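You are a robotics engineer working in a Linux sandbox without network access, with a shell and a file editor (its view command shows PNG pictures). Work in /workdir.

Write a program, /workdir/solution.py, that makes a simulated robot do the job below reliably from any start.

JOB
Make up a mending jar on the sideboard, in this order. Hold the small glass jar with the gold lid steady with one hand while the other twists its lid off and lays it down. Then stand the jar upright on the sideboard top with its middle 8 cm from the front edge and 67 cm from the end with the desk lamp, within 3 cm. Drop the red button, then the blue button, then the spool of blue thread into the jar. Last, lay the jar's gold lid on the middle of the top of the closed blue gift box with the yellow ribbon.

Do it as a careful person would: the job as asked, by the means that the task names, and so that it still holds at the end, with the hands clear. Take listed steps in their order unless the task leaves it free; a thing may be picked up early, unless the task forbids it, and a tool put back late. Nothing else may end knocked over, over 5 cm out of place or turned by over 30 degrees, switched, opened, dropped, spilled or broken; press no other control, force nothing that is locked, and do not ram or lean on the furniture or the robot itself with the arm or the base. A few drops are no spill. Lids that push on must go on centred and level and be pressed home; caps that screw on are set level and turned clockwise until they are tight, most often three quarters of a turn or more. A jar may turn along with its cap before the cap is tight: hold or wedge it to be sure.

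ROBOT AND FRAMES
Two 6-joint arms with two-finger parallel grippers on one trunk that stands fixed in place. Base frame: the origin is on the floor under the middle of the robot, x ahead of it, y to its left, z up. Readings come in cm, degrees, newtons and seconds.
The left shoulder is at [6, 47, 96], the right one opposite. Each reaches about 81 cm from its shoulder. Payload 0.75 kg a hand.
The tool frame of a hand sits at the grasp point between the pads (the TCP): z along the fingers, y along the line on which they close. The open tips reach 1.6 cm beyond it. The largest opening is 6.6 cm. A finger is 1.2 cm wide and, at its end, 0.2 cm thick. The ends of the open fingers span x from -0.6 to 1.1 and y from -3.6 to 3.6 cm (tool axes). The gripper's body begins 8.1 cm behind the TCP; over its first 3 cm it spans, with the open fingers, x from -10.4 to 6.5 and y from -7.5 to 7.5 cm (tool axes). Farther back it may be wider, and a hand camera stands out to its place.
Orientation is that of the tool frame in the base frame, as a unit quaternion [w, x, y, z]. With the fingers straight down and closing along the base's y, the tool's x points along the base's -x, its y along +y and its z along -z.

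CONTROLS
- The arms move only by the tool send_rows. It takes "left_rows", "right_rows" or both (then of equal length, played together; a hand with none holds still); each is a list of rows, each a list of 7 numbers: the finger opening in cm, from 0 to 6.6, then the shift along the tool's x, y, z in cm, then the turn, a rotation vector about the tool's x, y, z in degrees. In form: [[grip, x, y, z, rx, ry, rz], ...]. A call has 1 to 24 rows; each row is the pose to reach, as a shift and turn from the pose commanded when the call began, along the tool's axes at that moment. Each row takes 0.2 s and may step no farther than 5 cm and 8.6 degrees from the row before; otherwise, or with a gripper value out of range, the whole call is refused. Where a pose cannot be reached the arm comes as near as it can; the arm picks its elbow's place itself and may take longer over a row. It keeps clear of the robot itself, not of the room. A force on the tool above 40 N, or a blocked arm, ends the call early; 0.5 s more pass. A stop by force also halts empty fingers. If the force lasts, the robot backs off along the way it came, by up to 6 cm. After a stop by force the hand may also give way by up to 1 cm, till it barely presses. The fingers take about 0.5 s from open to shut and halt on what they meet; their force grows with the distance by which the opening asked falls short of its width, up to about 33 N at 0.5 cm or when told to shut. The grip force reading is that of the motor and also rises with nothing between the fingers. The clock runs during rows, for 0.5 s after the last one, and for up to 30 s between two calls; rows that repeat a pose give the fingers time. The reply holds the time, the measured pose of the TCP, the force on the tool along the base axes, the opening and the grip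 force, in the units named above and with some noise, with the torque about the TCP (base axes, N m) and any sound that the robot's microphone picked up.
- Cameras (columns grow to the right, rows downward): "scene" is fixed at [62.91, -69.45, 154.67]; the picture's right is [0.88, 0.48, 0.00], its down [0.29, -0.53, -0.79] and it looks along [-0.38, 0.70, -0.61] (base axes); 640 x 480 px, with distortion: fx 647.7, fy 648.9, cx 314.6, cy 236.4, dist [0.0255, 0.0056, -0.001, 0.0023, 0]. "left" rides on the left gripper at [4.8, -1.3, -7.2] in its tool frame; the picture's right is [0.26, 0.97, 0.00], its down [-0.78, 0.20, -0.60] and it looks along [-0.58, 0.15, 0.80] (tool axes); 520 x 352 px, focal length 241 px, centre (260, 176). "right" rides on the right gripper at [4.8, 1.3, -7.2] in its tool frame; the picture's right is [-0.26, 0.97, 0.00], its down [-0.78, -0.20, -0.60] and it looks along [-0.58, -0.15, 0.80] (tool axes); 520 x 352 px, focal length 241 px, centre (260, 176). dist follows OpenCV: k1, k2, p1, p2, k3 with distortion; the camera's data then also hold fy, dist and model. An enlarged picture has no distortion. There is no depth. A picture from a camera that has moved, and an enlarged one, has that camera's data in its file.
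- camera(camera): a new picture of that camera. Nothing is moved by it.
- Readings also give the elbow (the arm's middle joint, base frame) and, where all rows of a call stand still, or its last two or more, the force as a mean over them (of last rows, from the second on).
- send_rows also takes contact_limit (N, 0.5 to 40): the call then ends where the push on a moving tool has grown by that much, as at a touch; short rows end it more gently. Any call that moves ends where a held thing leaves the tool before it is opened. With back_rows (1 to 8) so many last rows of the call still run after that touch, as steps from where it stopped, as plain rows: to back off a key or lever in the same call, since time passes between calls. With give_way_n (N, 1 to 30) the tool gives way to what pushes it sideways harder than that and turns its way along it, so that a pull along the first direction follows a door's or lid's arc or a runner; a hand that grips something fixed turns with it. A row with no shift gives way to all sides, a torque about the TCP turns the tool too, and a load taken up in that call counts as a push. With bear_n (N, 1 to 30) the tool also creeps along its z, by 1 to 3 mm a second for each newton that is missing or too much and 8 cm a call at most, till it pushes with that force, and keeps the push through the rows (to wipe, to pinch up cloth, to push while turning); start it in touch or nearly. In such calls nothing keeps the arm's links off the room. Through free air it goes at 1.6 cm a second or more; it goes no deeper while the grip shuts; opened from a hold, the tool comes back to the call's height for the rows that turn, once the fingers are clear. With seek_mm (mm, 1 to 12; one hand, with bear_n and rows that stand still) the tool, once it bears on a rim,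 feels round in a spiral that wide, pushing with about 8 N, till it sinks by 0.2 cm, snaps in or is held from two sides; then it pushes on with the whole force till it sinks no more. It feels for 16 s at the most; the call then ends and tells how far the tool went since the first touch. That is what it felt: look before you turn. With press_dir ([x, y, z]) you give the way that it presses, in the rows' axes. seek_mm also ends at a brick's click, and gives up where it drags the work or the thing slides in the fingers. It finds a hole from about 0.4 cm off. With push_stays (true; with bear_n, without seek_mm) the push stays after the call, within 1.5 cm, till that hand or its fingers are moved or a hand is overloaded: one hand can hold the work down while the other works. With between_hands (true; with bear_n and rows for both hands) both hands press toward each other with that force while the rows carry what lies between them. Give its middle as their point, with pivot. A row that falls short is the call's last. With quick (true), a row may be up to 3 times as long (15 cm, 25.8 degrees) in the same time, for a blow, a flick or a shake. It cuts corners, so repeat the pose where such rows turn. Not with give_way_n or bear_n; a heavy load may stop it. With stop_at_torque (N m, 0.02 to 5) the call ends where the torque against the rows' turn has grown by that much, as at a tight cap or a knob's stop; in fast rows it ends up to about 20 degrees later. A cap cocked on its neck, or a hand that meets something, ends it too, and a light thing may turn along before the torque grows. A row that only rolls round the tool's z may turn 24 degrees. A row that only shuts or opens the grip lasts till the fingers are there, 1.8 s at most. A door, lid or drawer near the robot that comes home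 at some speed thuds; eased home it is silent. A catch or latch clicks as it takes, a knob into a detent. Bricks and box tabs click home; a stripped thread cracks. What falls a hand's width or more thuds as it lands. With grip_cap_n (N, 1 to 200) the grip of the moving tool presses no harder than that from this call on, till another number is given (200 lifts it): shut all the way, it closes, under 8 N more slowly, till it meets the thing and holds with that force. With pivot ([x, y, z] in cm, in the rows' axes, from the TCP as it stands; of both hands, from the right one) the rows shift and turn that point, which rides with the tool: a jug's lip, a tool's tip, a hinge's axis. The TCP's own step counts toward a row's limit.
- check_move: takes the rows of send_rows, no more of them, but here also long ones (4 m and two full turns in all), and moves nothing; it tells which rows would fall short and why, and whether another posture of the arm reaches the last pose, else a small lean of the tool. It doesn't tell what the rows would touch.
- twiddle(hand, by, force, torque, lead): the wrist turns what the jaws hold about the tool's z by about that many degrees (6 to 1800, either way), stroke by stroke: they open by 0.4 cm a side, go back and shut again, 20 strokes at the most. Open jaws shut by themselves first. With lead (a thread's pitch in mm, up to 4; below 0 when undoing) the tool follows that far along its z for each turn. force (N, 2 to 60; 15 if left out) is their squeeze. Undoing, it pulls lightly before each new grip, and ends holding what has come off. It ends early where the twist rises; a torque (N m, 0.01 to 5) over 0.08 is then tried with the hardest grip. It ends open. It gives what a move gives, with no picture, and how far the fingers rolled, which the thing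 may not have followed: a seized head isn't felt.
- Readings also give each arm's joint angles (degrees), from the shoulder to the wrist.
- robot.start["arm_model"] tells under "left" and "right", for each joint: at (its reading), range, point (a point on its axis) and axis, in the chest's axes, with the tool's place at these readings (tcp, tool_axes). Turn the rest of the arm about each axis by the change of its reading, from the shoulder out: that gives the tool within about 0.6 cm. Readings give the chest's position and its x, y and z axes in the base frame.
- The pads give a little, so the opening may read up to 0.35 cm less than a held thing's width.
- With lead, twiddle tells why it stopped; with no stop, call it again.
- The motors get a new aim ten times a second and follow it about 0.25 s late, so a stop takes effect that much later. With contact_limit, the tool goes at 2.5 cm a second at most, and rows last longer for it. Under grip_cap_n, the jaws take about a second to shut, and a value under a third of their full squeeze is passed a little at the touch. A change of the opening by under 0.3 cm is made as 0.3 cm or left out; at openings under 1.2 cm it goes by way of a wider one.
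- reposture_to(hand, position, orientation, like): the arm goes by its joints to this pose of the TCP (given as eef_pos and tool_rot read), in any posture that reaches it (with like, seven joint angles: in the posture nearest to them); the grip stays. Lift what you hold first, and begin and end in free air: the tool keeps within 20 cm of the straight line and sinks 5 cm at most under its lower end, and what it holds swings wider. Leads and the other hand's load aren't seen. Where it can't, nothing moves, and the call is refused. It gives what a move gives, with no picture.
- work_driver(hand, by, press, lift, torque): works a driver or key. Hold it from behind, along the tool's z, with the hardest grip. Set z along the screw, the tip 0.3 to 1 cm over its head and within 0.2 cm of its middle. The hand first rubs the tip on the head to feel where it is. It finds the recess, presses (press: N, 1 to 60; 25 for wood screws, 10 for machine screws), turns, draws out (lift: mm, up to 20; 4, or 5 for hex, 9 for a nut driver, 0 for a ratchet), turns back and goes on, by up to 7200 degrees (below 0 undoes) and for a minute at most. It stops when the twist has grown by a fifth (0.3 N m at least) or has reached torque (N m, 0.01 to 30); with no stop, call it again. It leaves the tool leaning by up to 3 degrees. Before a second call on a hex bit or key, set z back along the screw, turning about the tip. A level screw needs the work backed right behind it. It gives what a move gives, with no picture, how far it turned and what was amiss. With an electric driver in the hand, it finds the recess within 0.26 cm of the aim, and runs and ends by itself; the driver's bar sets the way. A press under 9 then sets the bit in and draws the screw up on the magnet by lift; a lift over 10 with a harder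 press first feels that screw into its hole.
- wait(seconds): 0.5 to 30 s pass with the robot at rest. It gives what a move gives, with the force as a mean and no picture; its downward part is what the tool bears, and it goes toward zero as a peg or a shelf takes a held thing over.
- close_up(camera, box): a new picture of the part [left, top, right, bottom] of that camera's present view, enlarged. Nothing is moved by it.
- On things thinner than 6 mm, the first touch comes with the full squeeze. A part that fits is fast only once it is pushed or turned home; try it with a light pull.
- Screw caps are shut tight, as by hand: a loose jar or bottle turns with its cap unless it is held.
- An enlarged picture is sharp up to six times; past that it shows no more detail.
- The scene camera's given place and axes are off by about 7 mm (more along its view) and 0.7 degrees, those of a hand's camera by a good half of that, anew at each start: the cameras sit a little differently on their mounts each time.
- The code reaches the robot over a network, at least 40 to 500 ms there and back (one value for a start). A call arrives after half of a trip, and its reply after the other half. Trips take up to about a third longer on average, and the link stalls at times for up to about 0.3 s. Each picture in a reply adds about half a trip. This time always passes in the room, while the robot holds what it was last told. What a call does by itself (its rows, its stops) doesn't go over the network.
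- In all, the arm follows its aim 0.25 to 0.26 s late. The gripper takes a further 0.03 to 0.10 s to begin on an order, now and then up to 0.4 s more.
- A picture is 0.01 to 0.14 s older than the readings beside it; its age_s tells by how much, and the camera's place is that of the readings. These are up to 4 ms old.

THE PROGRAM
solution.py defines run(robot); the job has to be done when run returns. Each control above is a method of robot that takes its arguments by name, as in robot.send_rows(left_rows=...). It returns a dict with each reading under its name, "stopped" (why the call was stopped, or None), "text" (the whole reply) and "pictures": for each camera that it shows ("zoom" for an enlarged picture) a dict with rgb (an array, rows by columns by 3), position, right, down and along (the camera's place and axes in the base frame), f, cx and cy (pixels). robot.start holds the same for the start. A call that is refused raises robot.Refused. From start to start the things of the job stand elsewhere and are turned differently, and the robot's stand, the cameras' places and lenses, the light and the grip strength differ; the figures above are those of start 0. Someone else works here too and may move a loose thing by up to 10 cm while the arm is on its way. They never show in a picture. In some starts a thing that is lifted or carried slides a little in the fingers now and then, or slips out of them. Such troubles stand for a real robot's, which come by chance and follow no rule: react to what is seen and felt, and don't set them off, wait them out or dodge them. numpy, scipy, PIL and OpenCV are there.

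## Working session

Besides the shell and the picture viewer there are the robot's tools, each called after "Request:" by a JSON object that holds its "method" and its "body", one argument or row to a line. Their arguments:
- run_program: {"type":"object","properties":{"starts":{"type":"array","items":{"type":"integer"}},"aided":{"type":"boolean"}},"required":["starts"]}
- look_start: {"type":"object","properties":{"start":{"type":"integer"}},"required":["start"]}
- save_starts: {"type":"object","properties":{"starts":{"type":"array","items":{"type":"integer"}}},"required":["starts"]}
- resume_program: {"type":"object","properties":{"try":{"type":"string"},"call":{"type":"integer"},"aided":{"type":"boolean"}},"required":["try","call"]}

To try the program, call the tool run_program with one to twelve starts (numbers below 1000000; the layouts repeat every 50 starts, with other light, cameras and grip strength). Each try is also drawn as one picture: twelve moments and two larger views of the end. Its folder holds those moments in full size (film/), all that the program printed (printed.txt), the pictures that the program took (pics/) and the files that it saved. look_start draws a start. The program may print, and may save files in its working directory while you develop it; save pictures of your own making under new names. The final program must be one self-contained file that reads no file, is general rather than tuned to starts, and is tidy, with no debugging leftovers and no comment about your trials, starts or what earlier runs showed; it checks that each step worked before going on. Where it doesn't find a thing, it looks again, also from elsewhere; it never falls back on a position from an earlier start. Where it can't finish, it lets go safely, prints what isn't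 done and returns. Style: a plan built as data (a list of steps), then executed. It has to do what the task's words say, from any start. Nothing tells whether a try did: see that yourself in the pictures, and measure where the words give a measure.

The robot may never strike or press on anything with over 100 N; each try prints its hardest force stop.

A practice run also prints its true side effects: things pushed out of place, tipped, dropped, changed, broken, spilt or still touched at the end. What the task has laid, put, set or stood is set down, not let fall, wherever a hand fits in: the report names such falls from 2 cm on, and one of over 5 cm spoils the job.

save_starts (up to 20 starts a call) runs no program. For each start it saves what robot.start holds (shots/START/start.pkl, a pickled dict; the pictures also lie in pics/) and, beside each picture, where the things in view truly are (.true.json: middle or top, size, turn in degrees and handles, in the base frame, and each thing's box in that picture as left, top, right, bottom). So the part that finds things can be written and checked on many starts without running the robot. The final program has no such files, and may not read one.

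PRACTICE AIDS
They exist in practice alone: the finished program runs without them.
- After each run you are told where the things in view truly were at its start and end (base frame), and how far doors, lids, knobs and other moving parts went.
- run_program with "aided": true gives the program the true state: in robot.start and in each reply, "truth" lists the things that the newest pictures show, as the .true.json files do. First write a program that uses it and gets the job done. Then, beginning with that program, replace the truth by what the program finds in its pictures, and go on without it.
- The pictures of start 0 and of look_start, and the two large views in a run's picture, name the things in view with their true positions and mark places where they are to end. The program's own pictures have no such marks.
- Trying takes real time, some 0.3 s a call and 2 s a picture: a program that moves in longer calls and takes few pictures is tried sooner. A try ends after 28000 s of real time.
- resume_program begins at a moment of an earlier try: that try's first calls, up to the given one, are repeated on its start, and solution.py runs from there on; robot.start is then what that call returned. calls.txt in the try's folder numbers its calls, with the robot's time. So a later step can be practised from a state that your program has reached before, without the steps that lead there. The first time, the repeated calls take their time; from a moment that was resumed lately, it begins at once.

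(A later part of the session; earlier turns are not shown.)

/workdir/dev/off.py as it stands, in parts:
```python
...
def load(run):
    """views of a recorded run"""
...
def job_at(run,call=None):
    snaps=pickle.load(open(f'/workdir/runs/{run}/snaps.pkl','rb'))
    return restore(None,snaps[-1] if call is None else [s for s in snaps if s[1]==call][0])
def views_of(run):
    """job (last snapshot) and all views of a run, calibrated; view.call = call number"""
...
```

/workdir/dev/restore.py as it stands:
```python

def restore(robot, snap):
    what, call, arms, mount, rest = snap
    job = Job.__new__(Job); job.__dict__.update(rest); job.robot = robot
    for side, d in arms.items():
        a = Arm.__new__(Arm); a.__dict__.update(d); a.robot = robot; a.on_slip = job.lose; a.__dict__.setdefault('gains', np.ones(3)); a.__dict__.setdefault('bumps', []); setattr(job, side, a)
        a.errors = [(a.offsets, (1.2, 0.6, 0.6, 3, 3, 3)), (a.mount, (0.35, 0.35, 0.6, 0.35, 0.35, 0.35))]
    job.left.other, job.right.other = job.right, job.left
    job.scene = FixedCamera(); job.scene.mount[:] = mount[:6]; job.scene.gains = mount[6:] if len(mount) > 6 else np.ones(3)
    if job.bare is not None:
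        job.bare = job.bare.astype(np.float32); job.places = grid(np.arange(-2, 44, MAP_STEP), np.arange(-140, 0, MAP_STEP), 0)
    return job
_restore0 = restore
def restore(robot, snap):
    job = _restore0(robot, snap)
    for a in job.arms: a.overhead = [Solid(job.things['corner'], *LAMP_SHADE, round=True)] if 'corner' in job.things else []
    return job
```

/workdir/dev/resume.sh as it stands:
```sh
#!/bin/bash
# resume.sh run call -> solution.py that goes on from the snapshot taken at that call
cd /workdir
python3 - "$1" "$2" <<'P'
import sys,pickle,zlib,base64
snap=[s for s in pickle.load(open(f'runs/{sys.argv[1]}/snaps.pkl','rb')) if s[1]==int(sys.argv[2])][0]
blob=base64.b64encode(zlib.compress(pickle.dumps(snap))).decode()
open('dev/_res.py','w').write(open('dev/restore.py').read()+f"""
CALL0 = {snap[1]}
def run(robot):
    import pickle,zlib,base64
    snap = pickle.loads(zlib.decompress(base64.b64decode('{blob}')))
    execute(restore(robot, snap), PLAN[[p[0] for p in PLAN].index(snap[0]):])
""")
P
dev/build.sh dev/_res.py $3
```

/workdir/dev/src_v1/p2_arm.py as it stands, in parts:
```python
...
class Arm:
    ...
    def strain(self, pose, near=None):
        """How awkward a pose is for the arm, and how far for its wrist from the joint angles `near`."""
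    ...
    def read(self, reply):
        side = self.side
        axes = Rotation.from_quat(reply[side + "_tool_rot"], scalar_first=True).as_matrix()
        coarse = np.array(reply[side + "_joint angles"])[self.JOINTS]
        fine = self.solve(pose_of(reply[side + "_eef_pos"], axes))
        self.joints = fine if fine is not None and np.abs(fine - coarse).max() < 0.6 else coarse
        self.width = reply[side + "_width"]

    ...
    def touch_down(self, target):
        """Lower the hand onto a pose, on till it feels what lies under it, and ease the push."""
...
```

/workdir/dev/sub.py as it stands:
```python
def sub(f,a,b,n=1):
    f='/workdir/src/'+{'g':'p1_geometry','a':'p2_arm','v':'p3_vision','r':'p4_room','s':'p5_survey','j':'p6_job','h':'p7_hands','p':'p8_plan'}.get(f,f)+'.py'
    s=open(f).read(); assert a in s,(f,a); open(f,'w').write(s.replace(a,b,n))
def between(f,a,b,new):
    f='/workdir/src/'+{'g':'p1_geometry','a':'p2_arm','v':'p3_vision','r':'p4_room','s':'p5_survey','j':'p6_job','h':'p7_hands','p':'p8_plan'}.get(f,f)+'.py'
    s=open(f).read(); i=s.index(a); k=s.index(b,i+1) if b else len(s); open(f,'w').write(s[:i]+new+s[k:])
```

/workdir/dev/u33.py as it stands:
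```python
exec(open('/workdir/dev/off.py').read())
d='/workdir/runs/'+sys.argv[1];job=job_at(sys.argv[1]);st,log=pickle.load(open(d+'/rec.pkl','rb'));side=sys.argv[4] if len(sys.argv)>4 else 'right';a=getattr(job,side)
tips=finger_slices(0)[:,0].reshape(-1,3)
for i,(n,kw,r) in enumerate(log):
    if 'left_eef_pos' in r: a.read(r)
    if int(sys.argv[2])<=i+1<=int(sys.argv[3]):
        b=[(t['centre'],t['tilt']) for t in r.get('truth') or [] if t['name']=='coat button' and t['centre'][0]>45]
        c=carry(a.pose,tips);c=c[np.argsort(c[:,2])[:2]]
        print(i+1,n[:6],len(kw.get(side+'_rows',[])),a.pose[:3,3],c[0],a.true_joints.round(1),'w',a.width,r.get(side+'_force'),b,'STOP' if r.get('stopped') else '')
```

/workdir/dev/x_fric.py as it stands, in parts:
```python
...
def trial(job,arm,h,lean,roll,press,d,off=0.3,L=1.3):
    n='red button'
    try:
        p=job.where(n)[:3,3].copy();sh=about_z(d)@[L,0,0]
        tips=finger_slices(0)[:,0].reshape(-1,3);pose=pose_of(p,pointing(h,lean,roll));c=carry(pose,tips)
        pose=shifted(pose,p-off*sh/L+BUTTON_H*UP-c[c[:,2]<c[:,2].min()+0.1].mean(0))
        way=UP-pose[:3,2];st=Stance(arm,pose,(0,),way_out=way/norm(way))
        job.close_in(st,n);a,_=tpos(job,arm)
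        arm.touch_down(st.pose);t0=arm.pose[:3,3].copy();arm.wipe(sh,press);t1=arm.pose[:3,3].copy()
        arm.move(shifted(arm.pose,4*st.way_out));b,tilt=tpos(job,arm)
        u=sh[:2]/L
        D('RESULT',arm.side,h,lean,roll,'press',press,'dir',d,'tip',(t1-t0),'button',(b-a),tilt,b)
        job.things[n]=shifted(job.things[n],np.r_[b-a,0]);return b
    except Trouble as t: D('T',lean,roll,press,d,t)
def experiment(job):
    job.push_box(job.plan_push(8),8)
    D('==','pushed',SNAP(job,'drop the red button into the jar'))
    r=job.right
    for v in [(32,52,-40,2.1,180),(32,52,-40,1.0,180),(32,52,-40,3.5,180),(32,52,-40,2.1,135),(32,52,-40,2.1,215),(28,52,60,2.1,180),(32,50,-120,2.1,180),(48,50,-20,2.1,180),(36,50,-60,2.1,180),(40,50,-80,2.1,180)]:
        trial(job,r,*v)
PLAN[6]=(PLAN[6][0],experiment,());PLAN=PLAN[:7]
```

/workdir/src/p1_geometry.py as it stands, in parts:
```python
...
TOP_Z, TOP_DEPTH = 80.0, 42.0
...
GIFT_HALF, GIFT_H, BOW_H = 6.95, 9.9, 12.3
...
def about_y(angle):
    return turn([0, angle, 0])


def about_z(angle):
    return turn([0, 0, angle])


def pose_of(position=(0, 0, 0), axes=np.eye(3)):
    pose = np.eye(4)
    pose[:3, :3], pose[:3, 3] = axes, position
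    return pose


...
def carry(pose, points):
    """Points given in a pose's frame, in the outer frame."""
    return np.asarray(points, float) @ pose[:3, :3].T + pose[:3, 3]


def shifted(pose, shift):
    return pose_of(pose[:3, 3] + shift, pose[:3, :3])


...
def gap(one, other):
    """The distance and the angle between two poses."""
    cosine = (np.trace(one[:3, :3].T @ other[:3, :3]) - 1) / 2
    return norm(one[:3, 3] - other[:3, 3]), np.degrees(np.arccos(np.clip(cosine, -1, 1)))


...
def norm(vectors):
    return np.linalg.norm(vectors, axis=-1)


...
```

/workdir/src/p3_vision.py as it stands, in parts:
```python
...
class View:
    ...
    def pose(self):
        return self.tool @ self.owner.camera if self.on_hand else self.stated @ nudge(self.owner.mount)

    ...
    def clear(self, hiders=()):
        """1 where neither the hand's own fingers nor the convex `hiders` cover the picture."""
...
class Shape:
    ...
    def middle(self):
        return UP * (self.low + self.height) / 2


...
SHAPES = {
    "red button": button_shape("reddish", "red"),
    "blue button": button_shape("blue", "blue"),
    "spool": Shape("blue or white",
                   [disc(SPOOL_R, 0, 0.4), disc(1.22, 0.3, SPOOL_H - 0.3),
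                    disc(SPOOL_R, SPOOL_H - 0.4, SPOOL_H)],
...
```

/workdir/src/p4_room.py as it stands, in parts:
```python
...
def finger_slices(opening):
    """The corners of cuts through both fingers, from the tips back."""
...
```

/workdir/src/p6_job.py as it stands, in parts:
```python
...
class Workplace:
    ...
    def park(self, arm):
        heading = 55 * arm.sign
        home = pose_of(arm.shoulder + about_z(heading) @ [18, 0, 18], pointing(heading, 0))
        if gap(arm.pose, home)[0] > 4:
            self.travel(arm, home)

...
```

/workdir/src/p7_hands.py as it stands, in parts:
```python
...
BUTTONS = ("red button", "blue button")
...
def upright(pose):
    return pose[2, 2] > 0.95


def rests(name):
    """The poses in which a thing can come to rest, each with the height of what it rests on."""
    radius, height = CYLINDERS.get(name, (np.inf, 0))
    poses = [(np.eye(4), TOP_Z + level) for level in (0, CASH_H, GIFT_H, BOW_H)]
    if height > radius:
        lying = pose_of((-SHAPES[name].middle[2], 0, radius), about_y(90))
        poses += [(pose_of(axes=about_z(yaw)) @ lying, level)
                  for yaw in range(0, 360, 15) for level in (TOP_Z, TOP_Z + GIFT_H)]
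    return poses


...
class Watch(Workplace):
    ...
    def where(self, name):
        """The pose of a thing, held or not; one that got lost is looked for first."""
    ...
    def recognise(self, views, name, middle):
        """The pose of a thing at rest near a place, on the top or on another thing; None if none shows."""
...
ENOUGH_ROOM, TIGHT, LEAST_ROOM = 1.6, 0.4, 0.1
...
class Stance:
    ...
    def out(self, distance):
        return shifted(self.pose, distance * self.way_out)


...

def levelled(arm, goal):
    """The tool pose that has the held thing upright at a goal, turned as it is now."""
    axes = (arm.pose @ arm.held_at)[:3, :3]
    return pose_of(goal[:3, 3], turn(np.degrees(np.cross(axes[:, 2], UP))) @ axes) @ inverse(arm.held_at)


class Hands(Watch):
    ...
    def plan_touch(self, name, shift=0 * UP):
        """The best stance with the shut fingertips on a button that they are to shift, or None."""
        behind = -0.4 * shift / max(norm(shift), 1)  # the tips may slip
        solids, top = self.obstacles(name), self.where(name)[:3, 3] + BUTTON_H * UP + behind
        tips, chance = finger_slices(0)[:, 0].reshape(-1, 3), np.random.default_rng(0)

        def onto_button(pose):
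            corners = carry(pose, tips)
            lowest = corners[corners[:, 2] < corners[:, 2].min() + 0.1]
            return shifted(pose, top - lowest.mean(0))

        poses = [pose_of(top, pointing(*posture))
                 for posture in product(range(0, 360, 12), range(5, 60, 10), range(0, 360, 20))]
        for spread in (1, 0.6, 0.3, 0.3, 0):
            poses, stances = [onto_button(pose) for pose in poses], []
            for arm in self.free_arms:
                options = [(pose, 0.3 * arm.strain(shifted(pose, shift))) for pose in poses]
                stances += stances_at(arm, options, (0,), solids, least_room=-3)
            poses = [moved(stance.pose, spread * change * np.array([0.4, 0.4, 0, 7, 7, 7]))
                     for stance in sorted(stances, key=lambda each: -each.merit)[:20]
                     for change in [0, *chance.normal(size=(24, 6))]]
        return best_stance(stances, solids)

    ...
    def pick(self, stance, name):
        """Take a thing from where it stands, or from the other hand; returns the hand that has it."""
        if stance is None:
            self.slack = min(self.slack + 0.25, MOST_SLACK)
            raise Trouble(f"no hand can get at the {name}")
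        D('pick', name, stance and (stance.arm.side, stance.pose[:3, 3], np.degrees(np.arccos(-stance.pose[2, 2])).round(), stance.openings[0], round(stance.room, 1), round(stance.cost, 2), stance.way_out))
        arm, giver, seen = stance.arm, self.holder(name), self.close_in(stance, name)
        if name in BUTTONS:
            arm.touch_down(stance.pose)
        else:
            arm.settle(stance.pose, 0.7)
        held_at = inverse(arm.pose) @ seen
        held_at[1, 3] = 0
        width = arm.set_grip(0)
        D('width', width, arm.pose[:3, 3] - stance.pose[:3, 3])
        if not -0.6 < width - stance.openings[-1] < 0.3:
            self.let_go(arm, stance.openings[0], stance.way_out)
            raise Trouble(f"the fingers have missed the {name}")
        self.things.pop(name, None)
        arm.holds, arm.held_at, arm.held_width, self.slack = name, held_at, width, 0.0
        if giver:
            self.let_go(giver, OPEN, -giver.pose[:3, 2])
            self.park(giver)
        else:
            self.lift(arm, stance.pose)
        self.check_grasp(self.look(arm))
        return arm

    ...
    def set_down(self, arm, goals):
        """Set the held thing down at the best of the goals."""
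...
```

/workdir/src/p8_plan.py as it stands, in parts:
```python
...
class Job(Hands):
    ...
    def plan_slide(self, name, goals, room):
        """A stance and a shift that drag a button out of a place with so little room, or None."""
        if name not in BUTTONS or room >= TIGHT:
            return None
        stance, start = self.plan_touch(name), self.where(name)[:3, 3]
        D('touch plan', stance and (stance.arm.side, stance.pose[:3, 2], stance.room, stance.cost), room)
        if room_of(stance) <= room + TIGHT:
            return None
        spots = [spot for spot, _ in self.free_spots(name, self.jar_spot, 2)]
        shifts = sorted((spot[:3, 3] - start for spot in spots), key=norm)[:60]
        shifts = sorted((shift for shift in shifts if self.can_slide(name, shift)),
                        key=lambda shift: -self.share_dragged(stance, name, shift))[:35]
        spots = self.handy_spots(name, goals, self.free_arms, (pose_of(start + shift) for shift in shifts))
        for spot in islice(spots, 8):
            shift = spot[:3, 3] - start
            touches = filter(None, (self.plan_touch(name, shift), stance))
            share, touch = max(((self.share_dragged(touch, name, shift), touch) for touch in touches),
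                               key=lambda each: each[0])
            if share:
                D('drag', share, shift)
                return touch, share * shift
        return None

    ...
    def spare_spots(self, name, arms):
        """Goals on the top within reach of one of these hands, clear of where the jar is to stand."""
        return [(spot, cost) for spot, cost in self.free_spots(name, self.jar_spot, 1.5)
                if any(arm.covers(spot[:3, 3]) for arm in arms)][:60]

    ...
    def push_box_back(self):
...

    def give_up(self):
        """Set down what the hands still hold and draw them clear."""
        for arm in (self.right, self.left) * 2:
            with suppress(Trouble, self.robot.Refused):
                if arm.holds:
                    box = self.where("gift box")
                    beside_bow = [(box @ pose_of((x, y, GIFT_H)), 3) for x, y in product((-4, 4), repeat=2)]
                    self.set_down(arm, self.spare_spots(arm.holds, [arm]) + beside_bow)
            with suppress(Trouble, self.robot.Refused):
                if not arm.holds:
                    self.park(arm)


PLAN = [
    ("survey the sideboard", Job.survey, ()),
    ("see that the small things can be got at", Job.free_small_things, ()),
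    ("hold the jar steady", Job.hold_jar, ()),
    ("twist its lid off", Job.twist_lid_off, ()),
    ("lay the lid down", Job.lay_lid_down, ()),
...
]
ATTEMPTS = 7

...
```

```bash
cd /workdir && python3 - <<'E'
s=open('dev/x_fric.py').read()
s=s[:s.index('def experiment')]+'''def experiment(job):
    r=job.right;home=np.array([59.8,4.2])
    A,B,C,E=(32,52,-40),(28,52,60),(32,50,-120),(36,50,-60)
    for st,press,off in [(B,2.1,.3),(A,2.1,.8),(E,2.1,.3),(A,3.5,.3),(C,2.1,.3),(A,2.8,.3),(B,1.2,.3),(A,2.1,.3),(E,1.2,.3),(A,3.5,-.2),(B,2.1,-.2),(E,2.1,-.2),(B,3.5,.3)]:
        b=trial(job,r,*st,press,190,off)
        if b is not None and norm(home-b)>.8:
            trial(job,r,*st,2.1,np.degrees(np.arctan2(*(home-b)[::-1])).round(),.3,min(norm(home-b)-.3,1.5))
PLAN[6]=(PLAN[6][0],experiment,());PLAN=PLAN[:7]
'''
s=s.replace("'dir',d,","'off',off,'dir',d,")
open('dev/x_fric.py','w').write(s)
E
dev/resume.sh 060_start191 145 dev/x_fric.py; python3 dev/u33.py 060_start191 15 75 | grep -v -E "camera|wait" | cut -c1-170
```

```text
2240 solution.py
15 send_r 0 [ 15.59 -32.72 114.19] [ 15.39 -33.52 112.64] [ 56.1 -33.7 104.5   0.  107.7   0.5] w 3.99 [3.5, 2.8, 2.0] [([60.0, 4.3, 80.2], 0)] 
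16 send_r 0 [ 15.58 -32.72 114.19] [ 15.38 -33.52 112.64] [ 56.1 -33.7 104.5   0.  107.7   0.6] w 3.99 [2.1, 2.3, 0.7] [([60.0, 4.3, 80.2], 0)] 
17 send_r 24 [54.49 -1.33 92.94] [55.08 -1.38 91.29] [ 47.9  41.4  63.  -27.2  36.2  -1.3] w 0.0 [-16.0, -16.7, 0.1] [([60.0, 4.3, 80.2], 0)] 
18 send_r 6 [57.71  1.38 86.47] [58.45  1.44 84.87] [ 46.6  53.2  56.1 -31.3  24.8  -1.8] w 0.0 [-16.8, -18.0, 4.4] [([60.0, 4.3, 80.2], 0)] 
19 send_r 2 [57.02  2.41 87.44] [57.77  2.53 85.86] [ 47.5  52.5  56.3 -31.4  24.   -1. ] w 0.0 [21.0, 23.4, -6.5] [([60.0, 4.3, 80.2], 0)] 
20 send_r 1 [56.92  2.4  88.13] [57.65  2.5  86.54] [ 47.6  51.9  55.7 -29.4  25.6  -3. ] w 0.0 [-0.6, -1.7, -9.1] [([60.0, 4.3, 80.2], 0)] 
21 send_r 1 [56.86  2.63 88.57] [57.63  2.76 86.99] [ 47.8  51.4  56.5 -31.7  24.1  -1. ] w 0.0 [20.6, 23.0, -5.8] [([60.0, 4.3, 80.2], 0)] 
25 send_r 4 [58.26  3.64 85.22] [59.04  3.79 83.66] [ 47.3  58.5  49.6 -31.4  22.9  -1.3] w 0.0 [-18.7, -20.9, 3.9] [([60.0, 4.3, 80.2], 0)] 
26 send_r 1 [58.32  3.49 84.35] [59.07  3.61 82.77] [ 47.2  59.7  48.3 -30.3  24.3  -2.3] w 0.0 [-19.8, -22.1, 4.0] [([60.0, 4.3, 80.2], 0)] 
31 send_r 4 [59.09  3.93 82.52] [59.84  4.04 80.94] [ 47.   64.2  42.8 -29.   25.1  -3.8] w 0.0 [-12.0, -12.6, 4.4] [([60.0, 4.3, 80.2], 0)] 
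32 send_r 3 [59.17  3.96 82.01] [59.93  4.1  80.43] [ 46.8  64.6  43.4 -29.9  23.3  -3. ] w 0.0 [0.5, 2.7, 5.5] [([60.0, 4.3, 80.2], 0)] 
33 send_r 1 [59.18  4.   81.99] [59.96  4.15 80.42] [ 46.8  64.6  43.7 -30.6  22.7  -2.4] w 0.0 [6.3, 8.7, 4.2] [([60.0, 4.3, 80.2], 0)] 
34 send_r 5 [59.67  4.36 81.93] [60.48  4.54 80.39] [ 46.7  65.9  42.1 -32.4  21.3  -0.5] w 0.0 [-15.5, -16.1, 13.0] [([60.1, 4.3, 80.2], 1)] 
35 send_r 5 [58.15  3.7  81.95] [58.94  3.84 80.39] [ 47.5  61.8  49.5 -36.7  20.5   3.9] w 0.0 [17.9, 19.6, 0.3] [([60.0, 4.3, 80.2], 0)] 
36 send_r 2 [58.14  3.73 81.96] [58.92  3.87 80.39] [ 47.5  61.8  49.6 -36.6  20.2   3.8] w 0.0 [3.2, 6.7, 4.2] [([60.0, 4.3, 80.2], 0)] 
37 send_r 5 [56.68  2.44 84.53] [57.45  2.55 82.96] [ 47.8  54.5  58.7 -39.5  20.1   7.3] w 0.0 [17.9, 21.3, -7.8] [([60.0, 4.3, 80.2], 0)] 
40 send_r 2 [56.47  2.33 88.27] [57.22  2.45 86.7 ] [ 47.8  50.5  58.7 -32.6  23.2   0.2] w 0.0 [0.4, 0.2, -8.6] [([60.0, 4.3, 80.2], 0)] 
44 send_r 5 [58.2   3.71 85.29] [58.97  3.85 83.72] [ 47.4  58.6  49.  -30.6  23.8  -1.9] w 0.0 [-20.0, -22.0, 5.2] [([60.0, 4.3, 80.2], 0)] 
45 send_r 1 [58.33  3.48 84.6 ] [59.1   3.62 83.03] [ 47.1  58.9  50.1 -32.1  22.1  -0.7] w 0.0 [2.6, 4.0, 5.3] [([60.0, 4.3, 80.2], 0)] 
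46 send_r 1 [58.4   3.2  84.07] [59.15  3.31 82.49] [ 47.1  59.6  49.  -31.   24.   -1.6] w 0.0 [-19.9, -21.7, 4.1] [([60.0, 4.3, 80.2], 0)] 
47 send_r 1 [58.34  3.39 84.4 ] [59.1   3.5  82.82] [ 47.3  59.6  48.5 -31.3  24.5  -1.3] w 0.0 [-19.1, -23.7, 4.8] [([60.0, 4.3, 80.2], 0)] 
52 send_r 4 [59.01  4.04 82.56] [59.77  4.15 80.98] [ 47.2  64.4  42.3 -29.2  25.6  -3.8] w 0.0 [-20.8, -24.1, 6.1] [([60.0, 4.3, 80.2], 0)] 
53 send_r 1 [59.18  4.02 82.6 ] [59.94  4.13 81.02] [ 47.   64.5  42.1 -28.9  25.4  -4.2] w 0.0 [-4.1, -3.4, 4.9] [([60.0, 4.3, 80.2], 0)] 
54 send_r 3 [59.21  3.89 81.98] [59.97  4.02 80.41] [ 46.7  64.7  43.1 -28.8  23.7  -4.2] w 0.0 [1.1, 1.7, 6.6] [([60.0, 4.3, 80.2], 0)] 
55 send_r 1 [59.25  3.92 81.94] [60.01  4.06 80.37] [ 46.7  64.7  43.2 -28.8  23.2  -4.4] w 0.0 [11.8, 15.1, 2.9] [([60.0, 4.3, 80.2], 0)] 
56 send_r 3 [59.42  3.99 81.96] [60.19  4.15 80.39] [ 46.5  64.9  43.4 -29.7  22.   -3.1] w 0.0 [-15.0, -14.7, 9.0] [([60.0, 4.3, 80.2], 0)] 
57 send_r 5 [58.32  3.69 81.97] [59.09  3.82 80.39] [ 47.3  62.3  48.1 -33.1  21.7   0.3] w 0.0 [19.2, 20.7, -2.2] [([60.0, 4.3, 80.2], 0)] 
58 send_r 2 [58.3   3.69 81.93] [59.07  3.83 80.36] [ 47.2  62.1  48.6 -33.3  20.9   0.2] w 0.0 [0.3, 1.8, 5.6] [([60.0, 4.3, 80.2], 0)] 
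59 send_r 5 [56.86  2.39 84.62] [57.61  2.5  83.03] [ 47.4  54.7  57.5 -34.7  20.9   2.2] w 0.0 [18.9, 22.4, -7.2] [([60.0, 4.3, 80.2], 0)] 
62 send_r 2 [56.45  2.32 88.45] [57.2   2.44 86.87] [ 47.9  50.5  58.4 -32.8  24.    0.7] w 0.0 [18.0, 20.6, -4.3] [([60.0, 4.3, 80.2], 0)] 
66 send_r 5 [58.25  3.64 85.12] [59.02  3.77 83.55] [ 47.5  58.8  49.1 -32.   23.7  -0.5] w 0.0 [-19.1, -21.1, 4.3] [([60.0, 4.3, 80.2], 0)] 
67 send_r 1 [58.46  3.62 84.64] [59.24  3.76 83.07] [ 47.2  59.4  49.  -32.4  22.6  -0.1] w 0.0 [3.3, 5.4, 5.0] [([60.0, 4.3, 80.2], 0)] 
68 send_r 1 [58.26  3.43 84.23] [59.01  3.55 82.66] [ 47.2  59.5  49.  -30.6  23.6  -2.2] w 0.0 [-14.2, -15.8, 3.5] [([60.0, 4.3, 80.2], 0)] 
73 send_r 5 [59.11  3.92 82.63] [59.87  4.03 81.06] [ 47.1  64.2  42.7 -29.8  25.3  -3.2] w 0.0 [-21.9, -22.7, 5.4] [([60.0, 4.3, 80.2], 0)] 
74 send_r 4 [59.13  3.93 82.  ] [59.9   4.06 80.43] [ 46.9  64.6  43.3 -30.2  23.7  -2.6] w 0.0 [-6.0, -4.4, 6.5] [([60.0, 4.3, 80.2], 0)] 
75 send_r 1 [59.19  4.02 81.98] [59.97  4.15 80.41] [ 46.9  64.8  43.1 -30.5  23.3  -2.5] w 0.0 [6.4, 7.6, 4.2] [([60.0, 4.3, 80.2], 0)] 
```

Request:
{"method": "resume_program", "body": {
  "try": "060_start191",
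  "call": 145,
  "aided": true
}}

```text
start 191: the program ran to its end; ended at 696 s after 459 calls; force stops 0; side effects: stock gift box lid was pushed out of place; stock gift box was pushed out of place; jar small is still touched; picture: runs/061_start191/film.png
truly, at the start (base frame, cm): small honey jar middle [50.0, 8.0, 95.5], turned -90.0 degrees; coat button middle [60.0, 4.3, 80.2], turned 27.0 degrees; jar small top [50.0, 8.0, 92.7], turned -90.0 degrees; coat button middle [35.7, -5.4, 80.2], turned -150.0 degrees; thread spool middle [49.0, -14.1, 82.1], turned 169.0 degrees; small honey jar lid middle [50.0, 8.0, 98.2], turned -90.0 degrees; gift box lid middle [50.0, 8.0, 89.7], turned -90.0 degrees; twenty pence till key middle [46.0, -45.8, 93.4], slid to -0.0 (shut 0.0, open 0.4); fifty pence till key middle [46.0, -51.4, 93.4], slid to -0.0 (shut 0.0, open 0.4); one pound fifty till key middle [46.0, -57.0, 93.4], slid to -0.0 (shut 0.0, open 0.4); clear till key middle [46.0, -62.6, 93.4], slid to -0.0 (shut 0.0, open 0.4); shop till middle [53.0, -57.0, 90.2], turned -90.0 degrees; till drawer middle [47.6, -57.0, 83.2], slid to 0.0 (shut 0.0, open 15.0); coin middle [39.0, -33.0, 80.1], turned -90.0 degrees; gift box middle [50.0, 8.0, 84.8], turned -90.0 degrees; coin middle [41.0, -29.0, 80.1], turned -90.0 degrees
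truly, at the end (base frame, cm): small honey jar middle [43.5, -11.6, 83.2], turned -138.0 degrees; coat button middle [53.2, 1.1, 80.2], turned 25.0 degrees; jar small top [43.4, -11.6, 80.4], turned -138.0 degrees; coat button middle [35.7, -5.4, 80.2], turned -150.0 degrees; thread spool middle [49.0, -14.1, 82.1], turned 169.0 degrees; small honey jar lid middle [47.6, -26.4, 80.8], turned 130.0 degrees; gift box lid middle [50.1, 16.1, 89.7], turned -91.0 degrees; gift box middle [50.1, 16.2, 84.8], turned -91.0 degrees; cash box key middle [53.9, -18.1, 83.6], turned to 0.0 degrees (shut 0.0, open 90.0); cash box lid middle [62.8, -18.0, 87.6], turned to -0.0 degrees (shut 0.0, open 105.0); cash box middle [63.0, -18.0, 82.6], turned -90.0 degrees; coin middle [41.0, -21.0, 80.1], turned -90.0 degrees; top sideboard drawer middle [48.2, -9.0, 63.0], slid to 0.0 (shut 0.0, open 30.8); coin middle [39.0, -25.0, 80.1], turned -90.0 degrees; desk lamp cord middle [71.3, 20.8, 81.9]; coin middle [41.0, -29.0, 80.1], turned -90.0 degrees
truly, parts that move: twenty pence till key slides from 0 (shut) to 4 (open) mm: -0 at the start, -0 to -0 on the way, -0 at the end; fifty pence till key slides from 0 (shut) to 4 (open) mm: -0 at the start, -0 to -0 on the way, -0 at the end; one pound fifty till key slides from 0 (shut) to 4 (open) mm: -0 at the start, -0 to -0 on the way, -0 at the end; clear till key slides from 0 (shut) to 4 (open) mm: -0 at the start, -0 to -0 on the way, -0 at the end; till drawer slides from 0 (shut) to 150 (open) mm: 0 at the start, 0 to 0 on the way, 0 at the end; cash box key turns from 0 (shut) to 90 (open) degrees: 0 at the start, 0 to 0 on the way, 0 at the end; cash box lid turns from 0 (shut) to 105 (open) degrees: -0 at the start,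 -0 to -0 on the way, -0 at the end; top sideboard drawer slides from 0 (shut) to 308 (open) mm: 0 at the start, 0 to 0 on the way, 0 at the end
```

```bash
cd /workdir && grep -E "^(T |RESULT|TROUBLE|Trace|==|pushed|STOP)" runs/061_start191/dbg.txt | cut -c1-200
```

```text
== drop the red button into the jar 145
RESULT right 28 52 60 press 2.1 off 0.3 dir 190 tip [-0.87 -0.55 -0.02] button [-1.2 -1. ] 0 [58.8  3.3]
RESULT right 28 52 60 press 2.1 off 0.3 dir 42.0 tip [ 0.83  0.72 -0.11] button [0.4 0.3] 0 [59.2  3.6]
RESULT right 32 52 -40 press 2.1 off 0.8 dir 190 tip [-0.97 -0.35 -0.01] button [-0.2 -0.1] 0 [59.   3.5]
RESULT right 32 52 -40 press 2.1 off 0.3 dir 41.0 tip [ 0.58  0.58 -0.01] button [0.1 0. ] 0 [59.1  3.5]
RESULT right 36 50 -60 press 2.1 off 0.3 dir 190 tip [-1.02 -0.52  0.  ] button [-1.4 -0.7] 0 [57.7  2.8]
RESULT right 36 50 -60 press 2.1 off 0.3 dir 34.0 tip [1.21 1.08 0.07] button [0.7 0.5] 0 [58.4  3.3]
RESULT right 32 52 -40 press 3.5 off 0.3 dir 190 tip [ 0.79  0.49 -0.44] button [0.2 0.1] 0 [58.6  3.4]
RESULT right 32 52 -40 press 2.1 off 0.3 dir 34.0 tip [0.86 0.7  0.01] button [0.1 0. ] 0 [58.7  3.4]
RESULT right 32 50 -120 press 2.1 off 0.3 dir 190 tip [-0.93 -0.36 -0.01] button [-1.3 -0.6] 0 [57.4  2.8]
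RESULT right 32 50 -120 press 2.1 off 0.3 dir 30.0 tip [ 1.22  1.07 -0.01] button [0.7 0.7] 0 [58.1  3.5]
RESULT right 32 52 -40 press 2.8 off 0.3 dir 190 tip [-1.04 -0.49 -0.02] button [-0.4 -0.4] 0 [57.7  3.1]
RESULT right 32 52 -40 press 2.1 off 0.3 dir 28.0 tip [ 1.36  0.85 -0.03] button [0.1 0. ] 0 [57.8  3.1]
RESULT right 28 52 60 press 1.2 off 0.3 dir 190 tip [-1.   -0.34  0.04] button [-1.4 -0.5] 0 [56.4  2.6]
T 52 60 2.1 25.0 the right hand has fallen short
T 52 -40 2.1 190 the right hand has fallen short
RESULT right 36 50 -60 press 1.2 off 0.3 dir 190 tip [-0.97 -0.42  0.  ] button [-1.1 -0.6] 0 [55.3  2. ]
RESULT right 36 50 -60 press 2.1 off 0.3 dir 26.0 tip [1.06 0.9  0.03] button [0.8 0.7] 0 [56.1  2.7]
RESULT right 32 52 -40 press 3.5 off -0.2 dir 190 tip [ 0.66  0.77 -0.41] button [0.1 0.1] 0 [56.2  2.8]
RESULT right 32 52 -40 press 2.1 off 0.3 dir 21.0 tip [ 1.14  0.82 -0.  ] button [-0.1 -0.1] 0 [56.1  2.7]
RESULT right 28 52 60 press 2.1 off -0.2 dir 190 tip [-1.   -0.34 -0.  ] button [-1.3 -0.7] 0 [54.8  2. ]
RESULT right 28 52 60 press 2.1 off 0.3 dir 24.0 tip [ 1.23  0.84 -0.12] button [0.9 0.6] 0 [55.7  2.6]
RESULT right 36 50 -60 press 2.1 off -0.2 dir 190 tip [-1.04 -0.46 -0.03] button [-1.2 -0.8] 0 [54.5  1.8]
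T 50 -60 2.1 24.0 the right hand finds no free way
RESULT right 28 52 60 press 3.5 off 0.3 dir 190 tip [-0.87 -0.47 -0.09] button [-1.3 -0.7] 0 [53.2  1.1]
T 52 60 2.1 25.0 the right hand has fallen short
```

```bash
cd /workdir && cat > dev/u35.py <<'E'
exec(open('/workdir/dev/off.py').read())
tips=finger_slices(0)[:,0].reshape(-1,3)
import subprocess
runs=[f.split('/')[-2] for f in sorted(glob.glob('/workdir/runs/*/dbg.txt')) if 'wiped' in open(f).read()]
for run in runs:
    if run[:3] in ('060','061'): continue
    try: job=job_at(run);st,log=pickle.load(open(f'/workdir/runs/{run}/rec.pkl','rb'))
    except Exception as e: print(run,e);continue
    last={};lb=None;out=[]
    for i,(n,kw,r) in enumerate(log):
        if 'left_eef_pos' not in r: continue
        B=[np.array(t['centre']) for t in r.get('truth') or [] if t['name']=='coat button']
        for a in job.arms:
            a.read(r);c=carry(a.pose,tips);c=c[np.argmin(c[:,2])]
            b=min(B,key=lambda b:norm(b-c)) if B else None
            if a.side in last and a.width<.4 and b is not None and last[a.side][1] is not None:
                c0,b0=last[a.side]
                if 80.15<c0[2]<80.75 and c[2]<80.75 and norm((c-c0)[:2])>1.2 and norm((c0-b0)[:2])<1.5:
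                    out.append(f"{a.side[0]} xz{a.pose[2,0]:.2f} yz{a.pose[2,1]:.2f} {norm((b-b0)[:2])/norm((c-c0)[:2]):.1f}")
            last[a.side]=(c,b)
    if out: print(run,' | '.join(out))
E
python3 dev/u35.py | cut -c1-420
```

```text
038_start114 l xz0.51 yz-0.63 1.0 | l xz-0.45 yz0.64 1.0 | l xz0.53 yz-0.56 0.0 | l xz0.50 yz-0.62 0.4 | l xz-0.43 yz0.61 0.0 | l xz0.53 yz-0.55 0.0 | l xz-0.39 yz0.63 0.1 | l xz-0.44 yz0.64 0.9
040_start163 l xz-0.36 yz0.60 1.0 | l xz-0.36 yz0.59 1.0 | l xz-0.39 yz0.55 1.0
040_start164 l xz0.50 yz-0.64 1.0 | l xz0.51 yz-0.63 1.0 | l xz0.50 yz-0.64 1.0 | l xz0.53 yz-0.59 0.2
044_start214 l xz0.50 yz-0.66 1.0 | l xz0.49 yz-0.65 1.0 | l xz0.49 yz-0.66 1.0 | l xz0.51 yz-0.63 0.7
046_start213 l xz-0.36 yz0.58 0.9 | l xz-0.36 yz0.58 1.0 | l xz-0.37 yz0.53 1.0
047_start263 l xz-0.37 yz0.59 1.0 | l xz-0.38 yz0.59 1.0 | l xz-0.38 yz0.56 1.0
047_start264 l xz0.52 yz-0.62 0.6 | l xz0.52 yz-0.62 1.0 | l xz0.52 yz-0.62 1.0 | l xz0.52 yz-0.62 1.0 | l xz0.54 yz-0.57 0.2
047_start313 l xz-0.34 yz0.55 1.0 | l xz-0.38 yz0.58 0.9 | l xz-0.37 yz0.57 1.0 | l xz-0.40 yz0.53 1.0
047_start314 l xz0.48 yz-0.66 1.0 | l xz0.48 yz-0.67 1.0 | l xz0.48 yz-0.66 1.0 | l xz0.48 yz-0.66 1.0 | l xz0.50 yz-0.63 1.0
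047_start363 l xz-0.33 yz0.58 1.0 | l xz-0.33 yz0.57 1.0 | l xz-0.34 yz0.55 1.0 | l xz-0.35 yz0.53 1.0
048_start263 l xz-0.37 yz0.60 1.0 | l xz-0.37 yz0.60 1.0
048_start264 l xz-0.41 yz0.65 0.3 | l xz-0.41 yz0.63 0.4 | l xz0.51 yz-0.53 0.2 | l xz-0.39 yz0.64 0.0 | l xz-0.46 yz0.62 0.0 | l xz-0.42 yz0.61 0.0 | l xz-0.50 yz0.62 0.0 | l xz-0.42 yz0.61 0.0 | l xz-0.43 yz0.61 0.0 | l xz-0.42 yz0.64 0.8 | l xz-0.43 yz0.63 1.0 | l xz-0.42 yz0.63 1.0 | l xz-0.45 yz0.59 0.2
048_start313 l xz-0.37 yz0.59 1.0
048_start413 l xz-0.35 yz0.57 1.0 | l xz-0.36 yz0.56 1.0
048_start414 l xz0.49 yz-0.64 0.0 | l xz0.52 yz-0.62 1.1 | l xz0.51 yz-0.63 1.0 | l xz0.51 yz-0.62 1.0
049_start264 l xz-0.42 yz0.65 0.2 | l xz-0.44 yz0.61 0.2 | l xz-0.41 yz0.66 1.0 | l xz-0.42 yz0.66 1.0 | l xz-0.45 yz0.63 0.3 | l xz-0.42 yz0.65 0.3 | l xz-0.42 yz0.65 0.9 | l xz-0.42 yz0.66 1.0 | l xz-0.45 yz0.63 0.2 | l xz-0.41 yz0.65 1.0 | l xz-0.45 yz0.61 0.0 | l xz-0.41 yz0.66 1.0 | l xz-0.41 yz0.66 1.0 | l xz-0.44 yz0.62 0.2 | l xz-0.42 yz0.65 0.1 | l xz-0.41 yz0.67 1.0 | l xz-0.43 yz0.63 0.5 | l xz-0.42 yz0.65
050_start114 l xz0.49 yz-0.66 1.0 | l xz0.49 yz-0.66 1.0 | l xz0.48 yz-0.66 1.0
050_start264 l xz0.53 yz-0.60 1.0 | l xz0.53 yz-0.60 1.0 | l xz0.53 yz-0.61 1.0 | l xz0.55 yz-0.50 0.1
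050_start463 l xz-0.36 yz0.61 1.0
051_start114 l xz-0.41 yz0.62 0.4
051_start264 l xz0.53 yz-0.58 1.0 | l xz0.53 yz-0.58 0.2 | l xz0.00 yz0.80 0.2
051_start314 l xz0.49 yz-0.62 1.0 | l xz-0.35 yz-0.73 1.0 | l xz-0.33 yz-0.74 1.0
051_start463 l xz-0.37 yz0.58 1.0 | l xz-0.36 yz0.57 1.0
052_start264 l xz0.52 yz-0.61 0.2 | l xz0.55 yz-0.54 0.0
052_start314 l xz0.50 yz-0.64 1.0 | l xz0.50 yz-0.64 1.0 | l xz0.50 yz-0.64 1.0 | l xz0.50 yz-0.64 1.0
052_start463 l xz-0.39 yz0.56 0.6 | l xz-0.37 yz0.57 1.0 | l xz-0.39 yz0.56 0.7
052_start513 l xz-0.37 yz0.59 1.0 | l xz-0.38 yz0.58 1.0
052_start514 l xz0.38 yz-0.66 1.0 | l xz0.38 yz-0.66 1.0 | l xz0.37 yz-0.67 1.0 | l xz0.38 yz-0.66 1.0 | l xz0.38 yz-0.66 1.0
053_start38 l xz0.39 yz-0.66 0.2 | l xz-0.27 yz0.52 1.0 | l xz-0.29 yz0.51 1.0 | l xz-0.28 yz0.51 1.0
054_start238 l xz-0.38 yz0.60 0.8 | l xz-0.38 yz0.60 1.0 | l xz-0.38 yz0.60 1.0 | l xz-0.38 yz0.60 1.0
054_start264 l xz0.53 yz-0.61 0.0 | l xz0.52 yz-0.58 0.4 | l xz0.09 yz0.77 1.0 | l xz0.09 yz0.77 1.0 | l xz0.08 yz0.76 1.0
054_start288 l xz-0.35 yz0.57 1.0 | l xz-0.35 yz0.57 1.0 | l xz-0.35 yz0.57 1.0
054_start38 l xz-0.36 yz0.59 1.0 | l xz-0.37 yz0.59 1.0 | l xz-0.36 yz0.58 1.0
054_start463 l xz-0.37 yz0.59 1.0 | l xz-0.37 yz0.58 1.0
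054_start88 l xz-0.34 yz0.60 1.0 | l xz-0.34 yz0.59 1.0 | l xz-0.34 yz0.60 1.0
056_start148 r xz-0.18 yz-0.39 1.0 | r xz-0.18 yz-0.38 1.0 | r xz-0.18 yz-0.37 1.0 | r xz-0.18 yz-0.38 1.0 | r xz-0.18 yz-0.38 1.0 | r xz-0.18 yz-0.38 0.9
056_start198 r xz-0.18 yz-0.39 1.0 | r xz-0.18 yz-0.40 1.0 | r xz-0.18 yz-0.40 1.0 | r xz-0.18 yz-0.40 1.0 | r xz-0.18 yz-0.40 1.0
056_start98 r xz-0.21 yz-0.35 1.0 | r xz-0.21 yz-0.35 1.0 | r xz-0.20 yz-0.35 1.0 | r xz-0.20 yz-0.34 1.0 | r xz-0.21 yz-0.35 1.0 | r xz-0.21 yz-0.35 1.0
058_start191 r xz-0.61 yz-0.47 0.0 | r xz-0.62 yz-0.45 0.5 | r xz-0.60 yz-0.40 0.3 | r xz-0.59 yz-0.40 0.8
058_start91 r xz-0.60 yz-0.46 0.5
059_start191 r xz-0.20 yz0.00 1.0
```

```bash
cd /workdir && cp -r src dev/src_ctx12 && grep -n "def spun" -A5 src/p1_geometry.py && grep -n "SHAPES = " -B25 -A22 src/p3_vision.py | cut -c1-130
```

```text
146:def spun(pose, angle):
147-    """A pose turned about its own z."""
148-    return pose @ pose_of(axes=about_z(angle))
149-
150-
151-def adjust(unknowns, misfits, tolerance):
177-@dataclass
178-class Shape:
179-    """What a thing looks like, in a frame at the middle of its foot."""
180-    colour: str
181-    parts: list  # the corners of its convex parts
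182-    marks: list  # (colour, points that show it)
183-    radius: float
184-    height: float
185-    low: float = 0.0  # where the part that shows begins
186-
187-    @property
188-    def middle(self):
189-        return UP * (self.low + self.height) / 2
190-
191-
192-def button_shape(colour, face):
193-    return Shape(colour, [disc(BUTTON_R, 0, BUTTON_H, 0.1)], [(face, ring(1.0, BUTTON_H, 10))],
194-                 BUTTON_R, BUTTON_H)
195-
196-
197-def lid_shape(low, high):
198-    marks = [("gold", ring(2.3, high - 0.2, 16)), ("gold or glare", ring(1.0, high - 0.5, 6))]
199-    return Shape("goldish", [disc(LID_R, low, high, 0.1)], marks, LID_R, high, low)
200-
201-
202:SHAPES = {
203-    "red button": button_shape("reddish", "red"),
204-    "blue button": button_shape("blue", "blue"),
205-    "spool": Shape("blue or white",
206-                   [disc(SPOOL_R, 0, 0.4), disc(1.22, 0.3, SPOOL_H - 0.3),
207-                    disc(SPOOL_R, SPOOL_H - 0.4, SPOOL_H)],
208-                   [("white", ring(0.9, SPOOL_H, 10)), ("blue", ring(0.5, 1.0, 6))], SPOOL_R, SPOOL_H),
209-    "lid": lid_shape(0, LID_H),
210-    "closed jar": lid_shape(COLLAR_Z, CLOSED_JAR_H),
211-    "jar": Shape("goldish", [disc(COLLAR_R, COLLAR_Z, COLLAR_Z + 0.3, 0.1)],
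212-                 [("gold", ring(2.37, COLLAR_Z + 0.2, 24)), ("no gold", ring(1.0, COLLAR_Z, 6))],
213-                 COLLAR_R, COLLAR_Z + 0.3, COLLAR_Z),
214-    "gift box": Shape("blue",
215-                      [block((-GIFT_BODY, -GIFT_BODY, 0), (GIFT_BODY, GIFT_BODY, 7.2), 0.1),
216-                       block((-GIFT_HALF, -GIFT_HALF, 7.1), (GIFT_HALF, GIFT_HALF, GIFT_H), 0.2)],
217-                      [("blue or gold", np.r_[ring(6.3, GIFT_H, 16), ring(6.0, 0.7, 16)]),
218-                       ("blue", ring(5.5, GIFT_H, 8)[1::2]), ("gold", ring(0.3, BOW_H - 1, 4))],
219-                      GIFT_HALF * 1.42, GIFT_H),
220-    "cash box": Shape("no wood", [block((-8.3, -12.35, 0), (8.3, 12.35, 8.25), 0.85)], [], 15.0, 8.25),
221-}
222-NOT_AROUND = {"reddish": "red", "blue": "blue or white", "goldish": "gold"}  # things of these colours
223-
224-
```

```bash
cd /workdir && cat > dev/e1.py <<'E'
exec(open('dev/sub.py').read())
sub('h','''    if height > radius:
        lying = pose_of((-SHAPES[name].middle[2], 0, radius), about_y(90))
        poses += [(pose_of(axes=about_z(yaw)) @ lying, level)
                  for yaw in range(0, 360, 15) for level in (TOP_Z, TOP_Z + GIFT_H)]
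''','''    if height > radius or name in BUTTONS:
        lying = pose_of((-SHAPES[name].middle[2], 0, radius), about_y(90))
        poses += [(pose_of(axes=about_z(yaw)) @ lying, level)
                  for yaw in range(0, 360, 15) for level in (TOP_Z, TOP_Z + GIFT_H)]
''')
sub('h','''                options = [(pose, 0.3 * arm.strain(shifted(pose, shift))) for pose in poses]
''','''                options = [(pose, slipperiness(pose) + 0.3 * arm.strain(shifted(pose, shift)))
                           for pose in poses]
''')
sub('h','''def levelled(arm, goal):''','''def slipperiness(pose):
    """A cost for fingertips that bear on their slick corners rather than on their rubber."""
    return 8 * max(abs(pose[2, 0] - 0.06) - 0.38, 0)


def levelled(arm, goal):''')
sub('h','''        if name in BUTTONS:
            arm.touch_down(stance.pose)''','''        if name in BUTTONS and upright(seen):
            arm.touch_down(stance.pose)''')
sub('p','''        if name not in BUTTONS or room >= TIGHT:''','''        if name not in BUTTONS or room >= TIGHT or not upright(self.where(name)):''')
sub('p','''                if not arm.holds:
                    self.park(arm)


PLAN''','''                if not arm.holds:
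                    self.park(arm)


PLAN''')
between('p','    def give_up(self):','PLAN = [','''    def give_up(self):
        """Set down what the hands still hold, put the gift box back and draw the hands clear."""
        for arm in (self.right, self.left) * 2:
            with suppress(Trouble, self.robot.Refused):
                if arm.holds:
                    box = self.where("gift box")
                    beside_bow = [(box @ pose_of((x, y, GIFT_H)), 3) for x, y in product((-4, 4), repeat=2)]
                    self.set_down(arm, self.spare_spots(arm.holds, [arm]) + beside_bow)
            with suppress(Trouble, self.robot.Refused):
                self.push_box_back()
            with suppress(Trouble, self.robot.Refused):
                if not arm.holds:
                    self.park(arm)


''')
sub('p','ATTEMPTS = 7','ATTEMPTS = 9')
E
cat dev/sub.py; python3 dev/e1.py; grep -n "PLAN = \[" -B22 src/p8_plan.py | tail -26
cat > dev/u36.py <<'E'
exec(open('/workdir/dev/off.py').read())
run=sys.argv[1];job,views=views_of(run);name=sys.argv[2]
for a in sys.argv[3:]:
    lo,hi=map(int,a.split('-'));vs=[v for v in views if lo<=v.call<=hi];print([(v.call,getattr(v.owner,'side','sc')) for v in vs])
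    job.astray[name]=np.array([53.,4,80]);t=time.time();print(job.recognise(vs[-4:],name,np.array([53.,4,80])),time.time()-t)
    print([(t['centre'],t['tilt'],t.get('turn')) for t in vs[-1].truth if t['name']=='coat button'])
E
grep -n camera runs/058_start191/calls.txt | awk '{printf $1" "}' | sed 's/[0-9]*://g'; echo; python3 dev/u36.py 058_start191 "red button" 229-245
```

```text
def sub(f,a,b,n=1):
    f='/workdir/src/'+{'g':'p1_geometry','a':'p2_arm','v':'p3_vision','r':'p4_room','s':'p5_survey','j':'p6_job','h':'p7_hands','p':'p8_plan'}.get(f,f)+'.py'
    s=open(f).read(); assert a in s,(f,a); open(f,'w').write(s.replace(a,b,n))
def between(f,a,b,new):
    f='/workdir/src/'+{'g':'p1_geometry','a':'p2_arm','v':'p3_vision','r':'p4_room','s':'p5_survey','j':'p6_job','h':'p7_hands','p':'p8_plan'}.get(f,f)+'.py'
    s=open(f).read(); i=s.index(a); k=s.index(b,i+1) if b else len(s); open(f,'w').write(s[:i]+new+s[k:])
333-                if arm.holds == "jar" and "lid" in self.astray:
334-                    top = carry(self.where("jar"), ring(1.5, CLOSED_JAR_H))
335-                    if sample(view.colours["gold or glare"], view.project(top)).mean() > 0.7:
336-                        arm.holds = "closed jar"
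337-                        del self.astray["lid"]
338-                self.check_grasp(view)
339-
340-    def give_up(self):
341-        """Set down what the hands still hold, put the gift box back and draw the hands clear."""
342-        for arm in (self.right, self.left) * 2:
343-            with suppress(Trouble, self.robot.Refused):
344-                if arm.holds:
345-                    box = self.where("gift box")
346-                    beside_bow = [(box @ pose_of((x, y, GIFT_H)), 3) for x, y in product((-4, 4), repeat=2)]
347-                    self.set_down(arm, self.spare_spots(arm.holds, [arm]) + beside_bow)
348-            with suppress(Trouble, self.robot.Refused):
349-                self.push_box_back()
350-            with suppress(Trouble, self.robot.Refused):
351-                if not arm.holds:
352-                    self.park(arm)
353-
354-
355:PLAN = [
5 8 12 16 19 22 25 29 32 35 38 41 47 48 52 58 61 66 67 70 78 83 84 91 94 98 99 102 113 117 118 128 131 140 143 144 151 152 157 167 170 174 175 178 189 192 195 196 200 216 219 222 225 229 231 234 237 241 242 249 253 256 260 262 265 268 272 273 281 282 290 294 298 301 305 307 310 313 317 318 325 
[(229, 'right'), (231, 'sc'), (234, 'left'), (237, 'left'), (241, 'left'), (242, 'sc')]
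  level red button [55.14  4.24 81.36] [ 0.99 -0.1   0.  ] [0.33 0.   1.   1.  ]
  leaning red button [55.2   4.23 81.22] [ 1.   -0.09 -0.04] [0.33 0.   1.   0.92]
recognise red button [55.14  4.24 81.36] [ 0.99 -0.1   0.  ] [0.33 0.   1.   1.  ] 
[[ 0.    0.1   0.99 55.14]
 [-0.    0.99 -0.1   4.24]
 [-1.    0.    0.   81.36]
 [ 0.    0.    0.    1.  ]] 2.316944122314453
[([55.6, 4.2, 81.4], 90, None), ([35.7, -5.4, 80.2], 0, None)]
```

```bash
cd /workdir && cat > dev/u37.py <<'E'
exec(open('/workdir/dev/off.py').read())
def D(*a): pass
for run in sys.argv[1:]:
    job,views=views_of(run);snap=[s for s in pickle.load(open(f'/workdir/runs/{run}/snaps.pkl','rb'))][1]
    job.things=snap[4]['things'];vs=[v for v in views if v.call<=snap[1]]
    for a in job.arms: a.holds=None
    out=[]
    for name in BUTTONS:
        true=job.things.pop(name);job.astray[name]=true[:3,3]+(4,3,0)
        for some in (vs[:4],vs[:1]+vs[-3:],vs[:1]+vs[-5:-2]):
            p=job.recognise(some,name,job.astray[name])
            out.append('none' if p is None else f'{gap(p,true)[0]:.1f}{"" if upright(p) else "EDGE"}')
        job.things[name]=true
    print(run,out,flush=True)
E
python3 dev/u37.py $(ls runs | grep -E "^053" | head -5) & python3 dev/u37.py $(ls runs | grep -E "^053" | tail -5); wait
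```

```text
053_start35 ['0.0', '0.0', '0.0', '0.0', '0.0', '0.0']
053_start30 ['0.0', '0.0', '0.0', '0.0', '0.0', '0.0']
053_start36 ['0.0', '0.0', '0.0', '0.1', '0.0', '0.0']
053_start31 ['0.1', '0.0', '0.0', '0.0', '0.0', '0.0']
053_start37 ['0.1', '0.0', '0.0', '0.1', '0.0', '0.0']
053_start32 ['none', '0.0', '0.0', '0.1', '0.0', '0.0']
053_start38 ['0.0', '0.1', '0.1', '0.1', '0.0', '0.0']
053_start33 ['0.0', '0.0', '0.0', '0.1', '1.7EDGE', '0.0']
053_start39 ['0.1', '1.6EDGE', '0.1', '0.1', '0.0', '0.0']
053_start34 ['0.0', '1.9EDGE', '2.1EDGE', '0.1', '0.0', '0.0']
```

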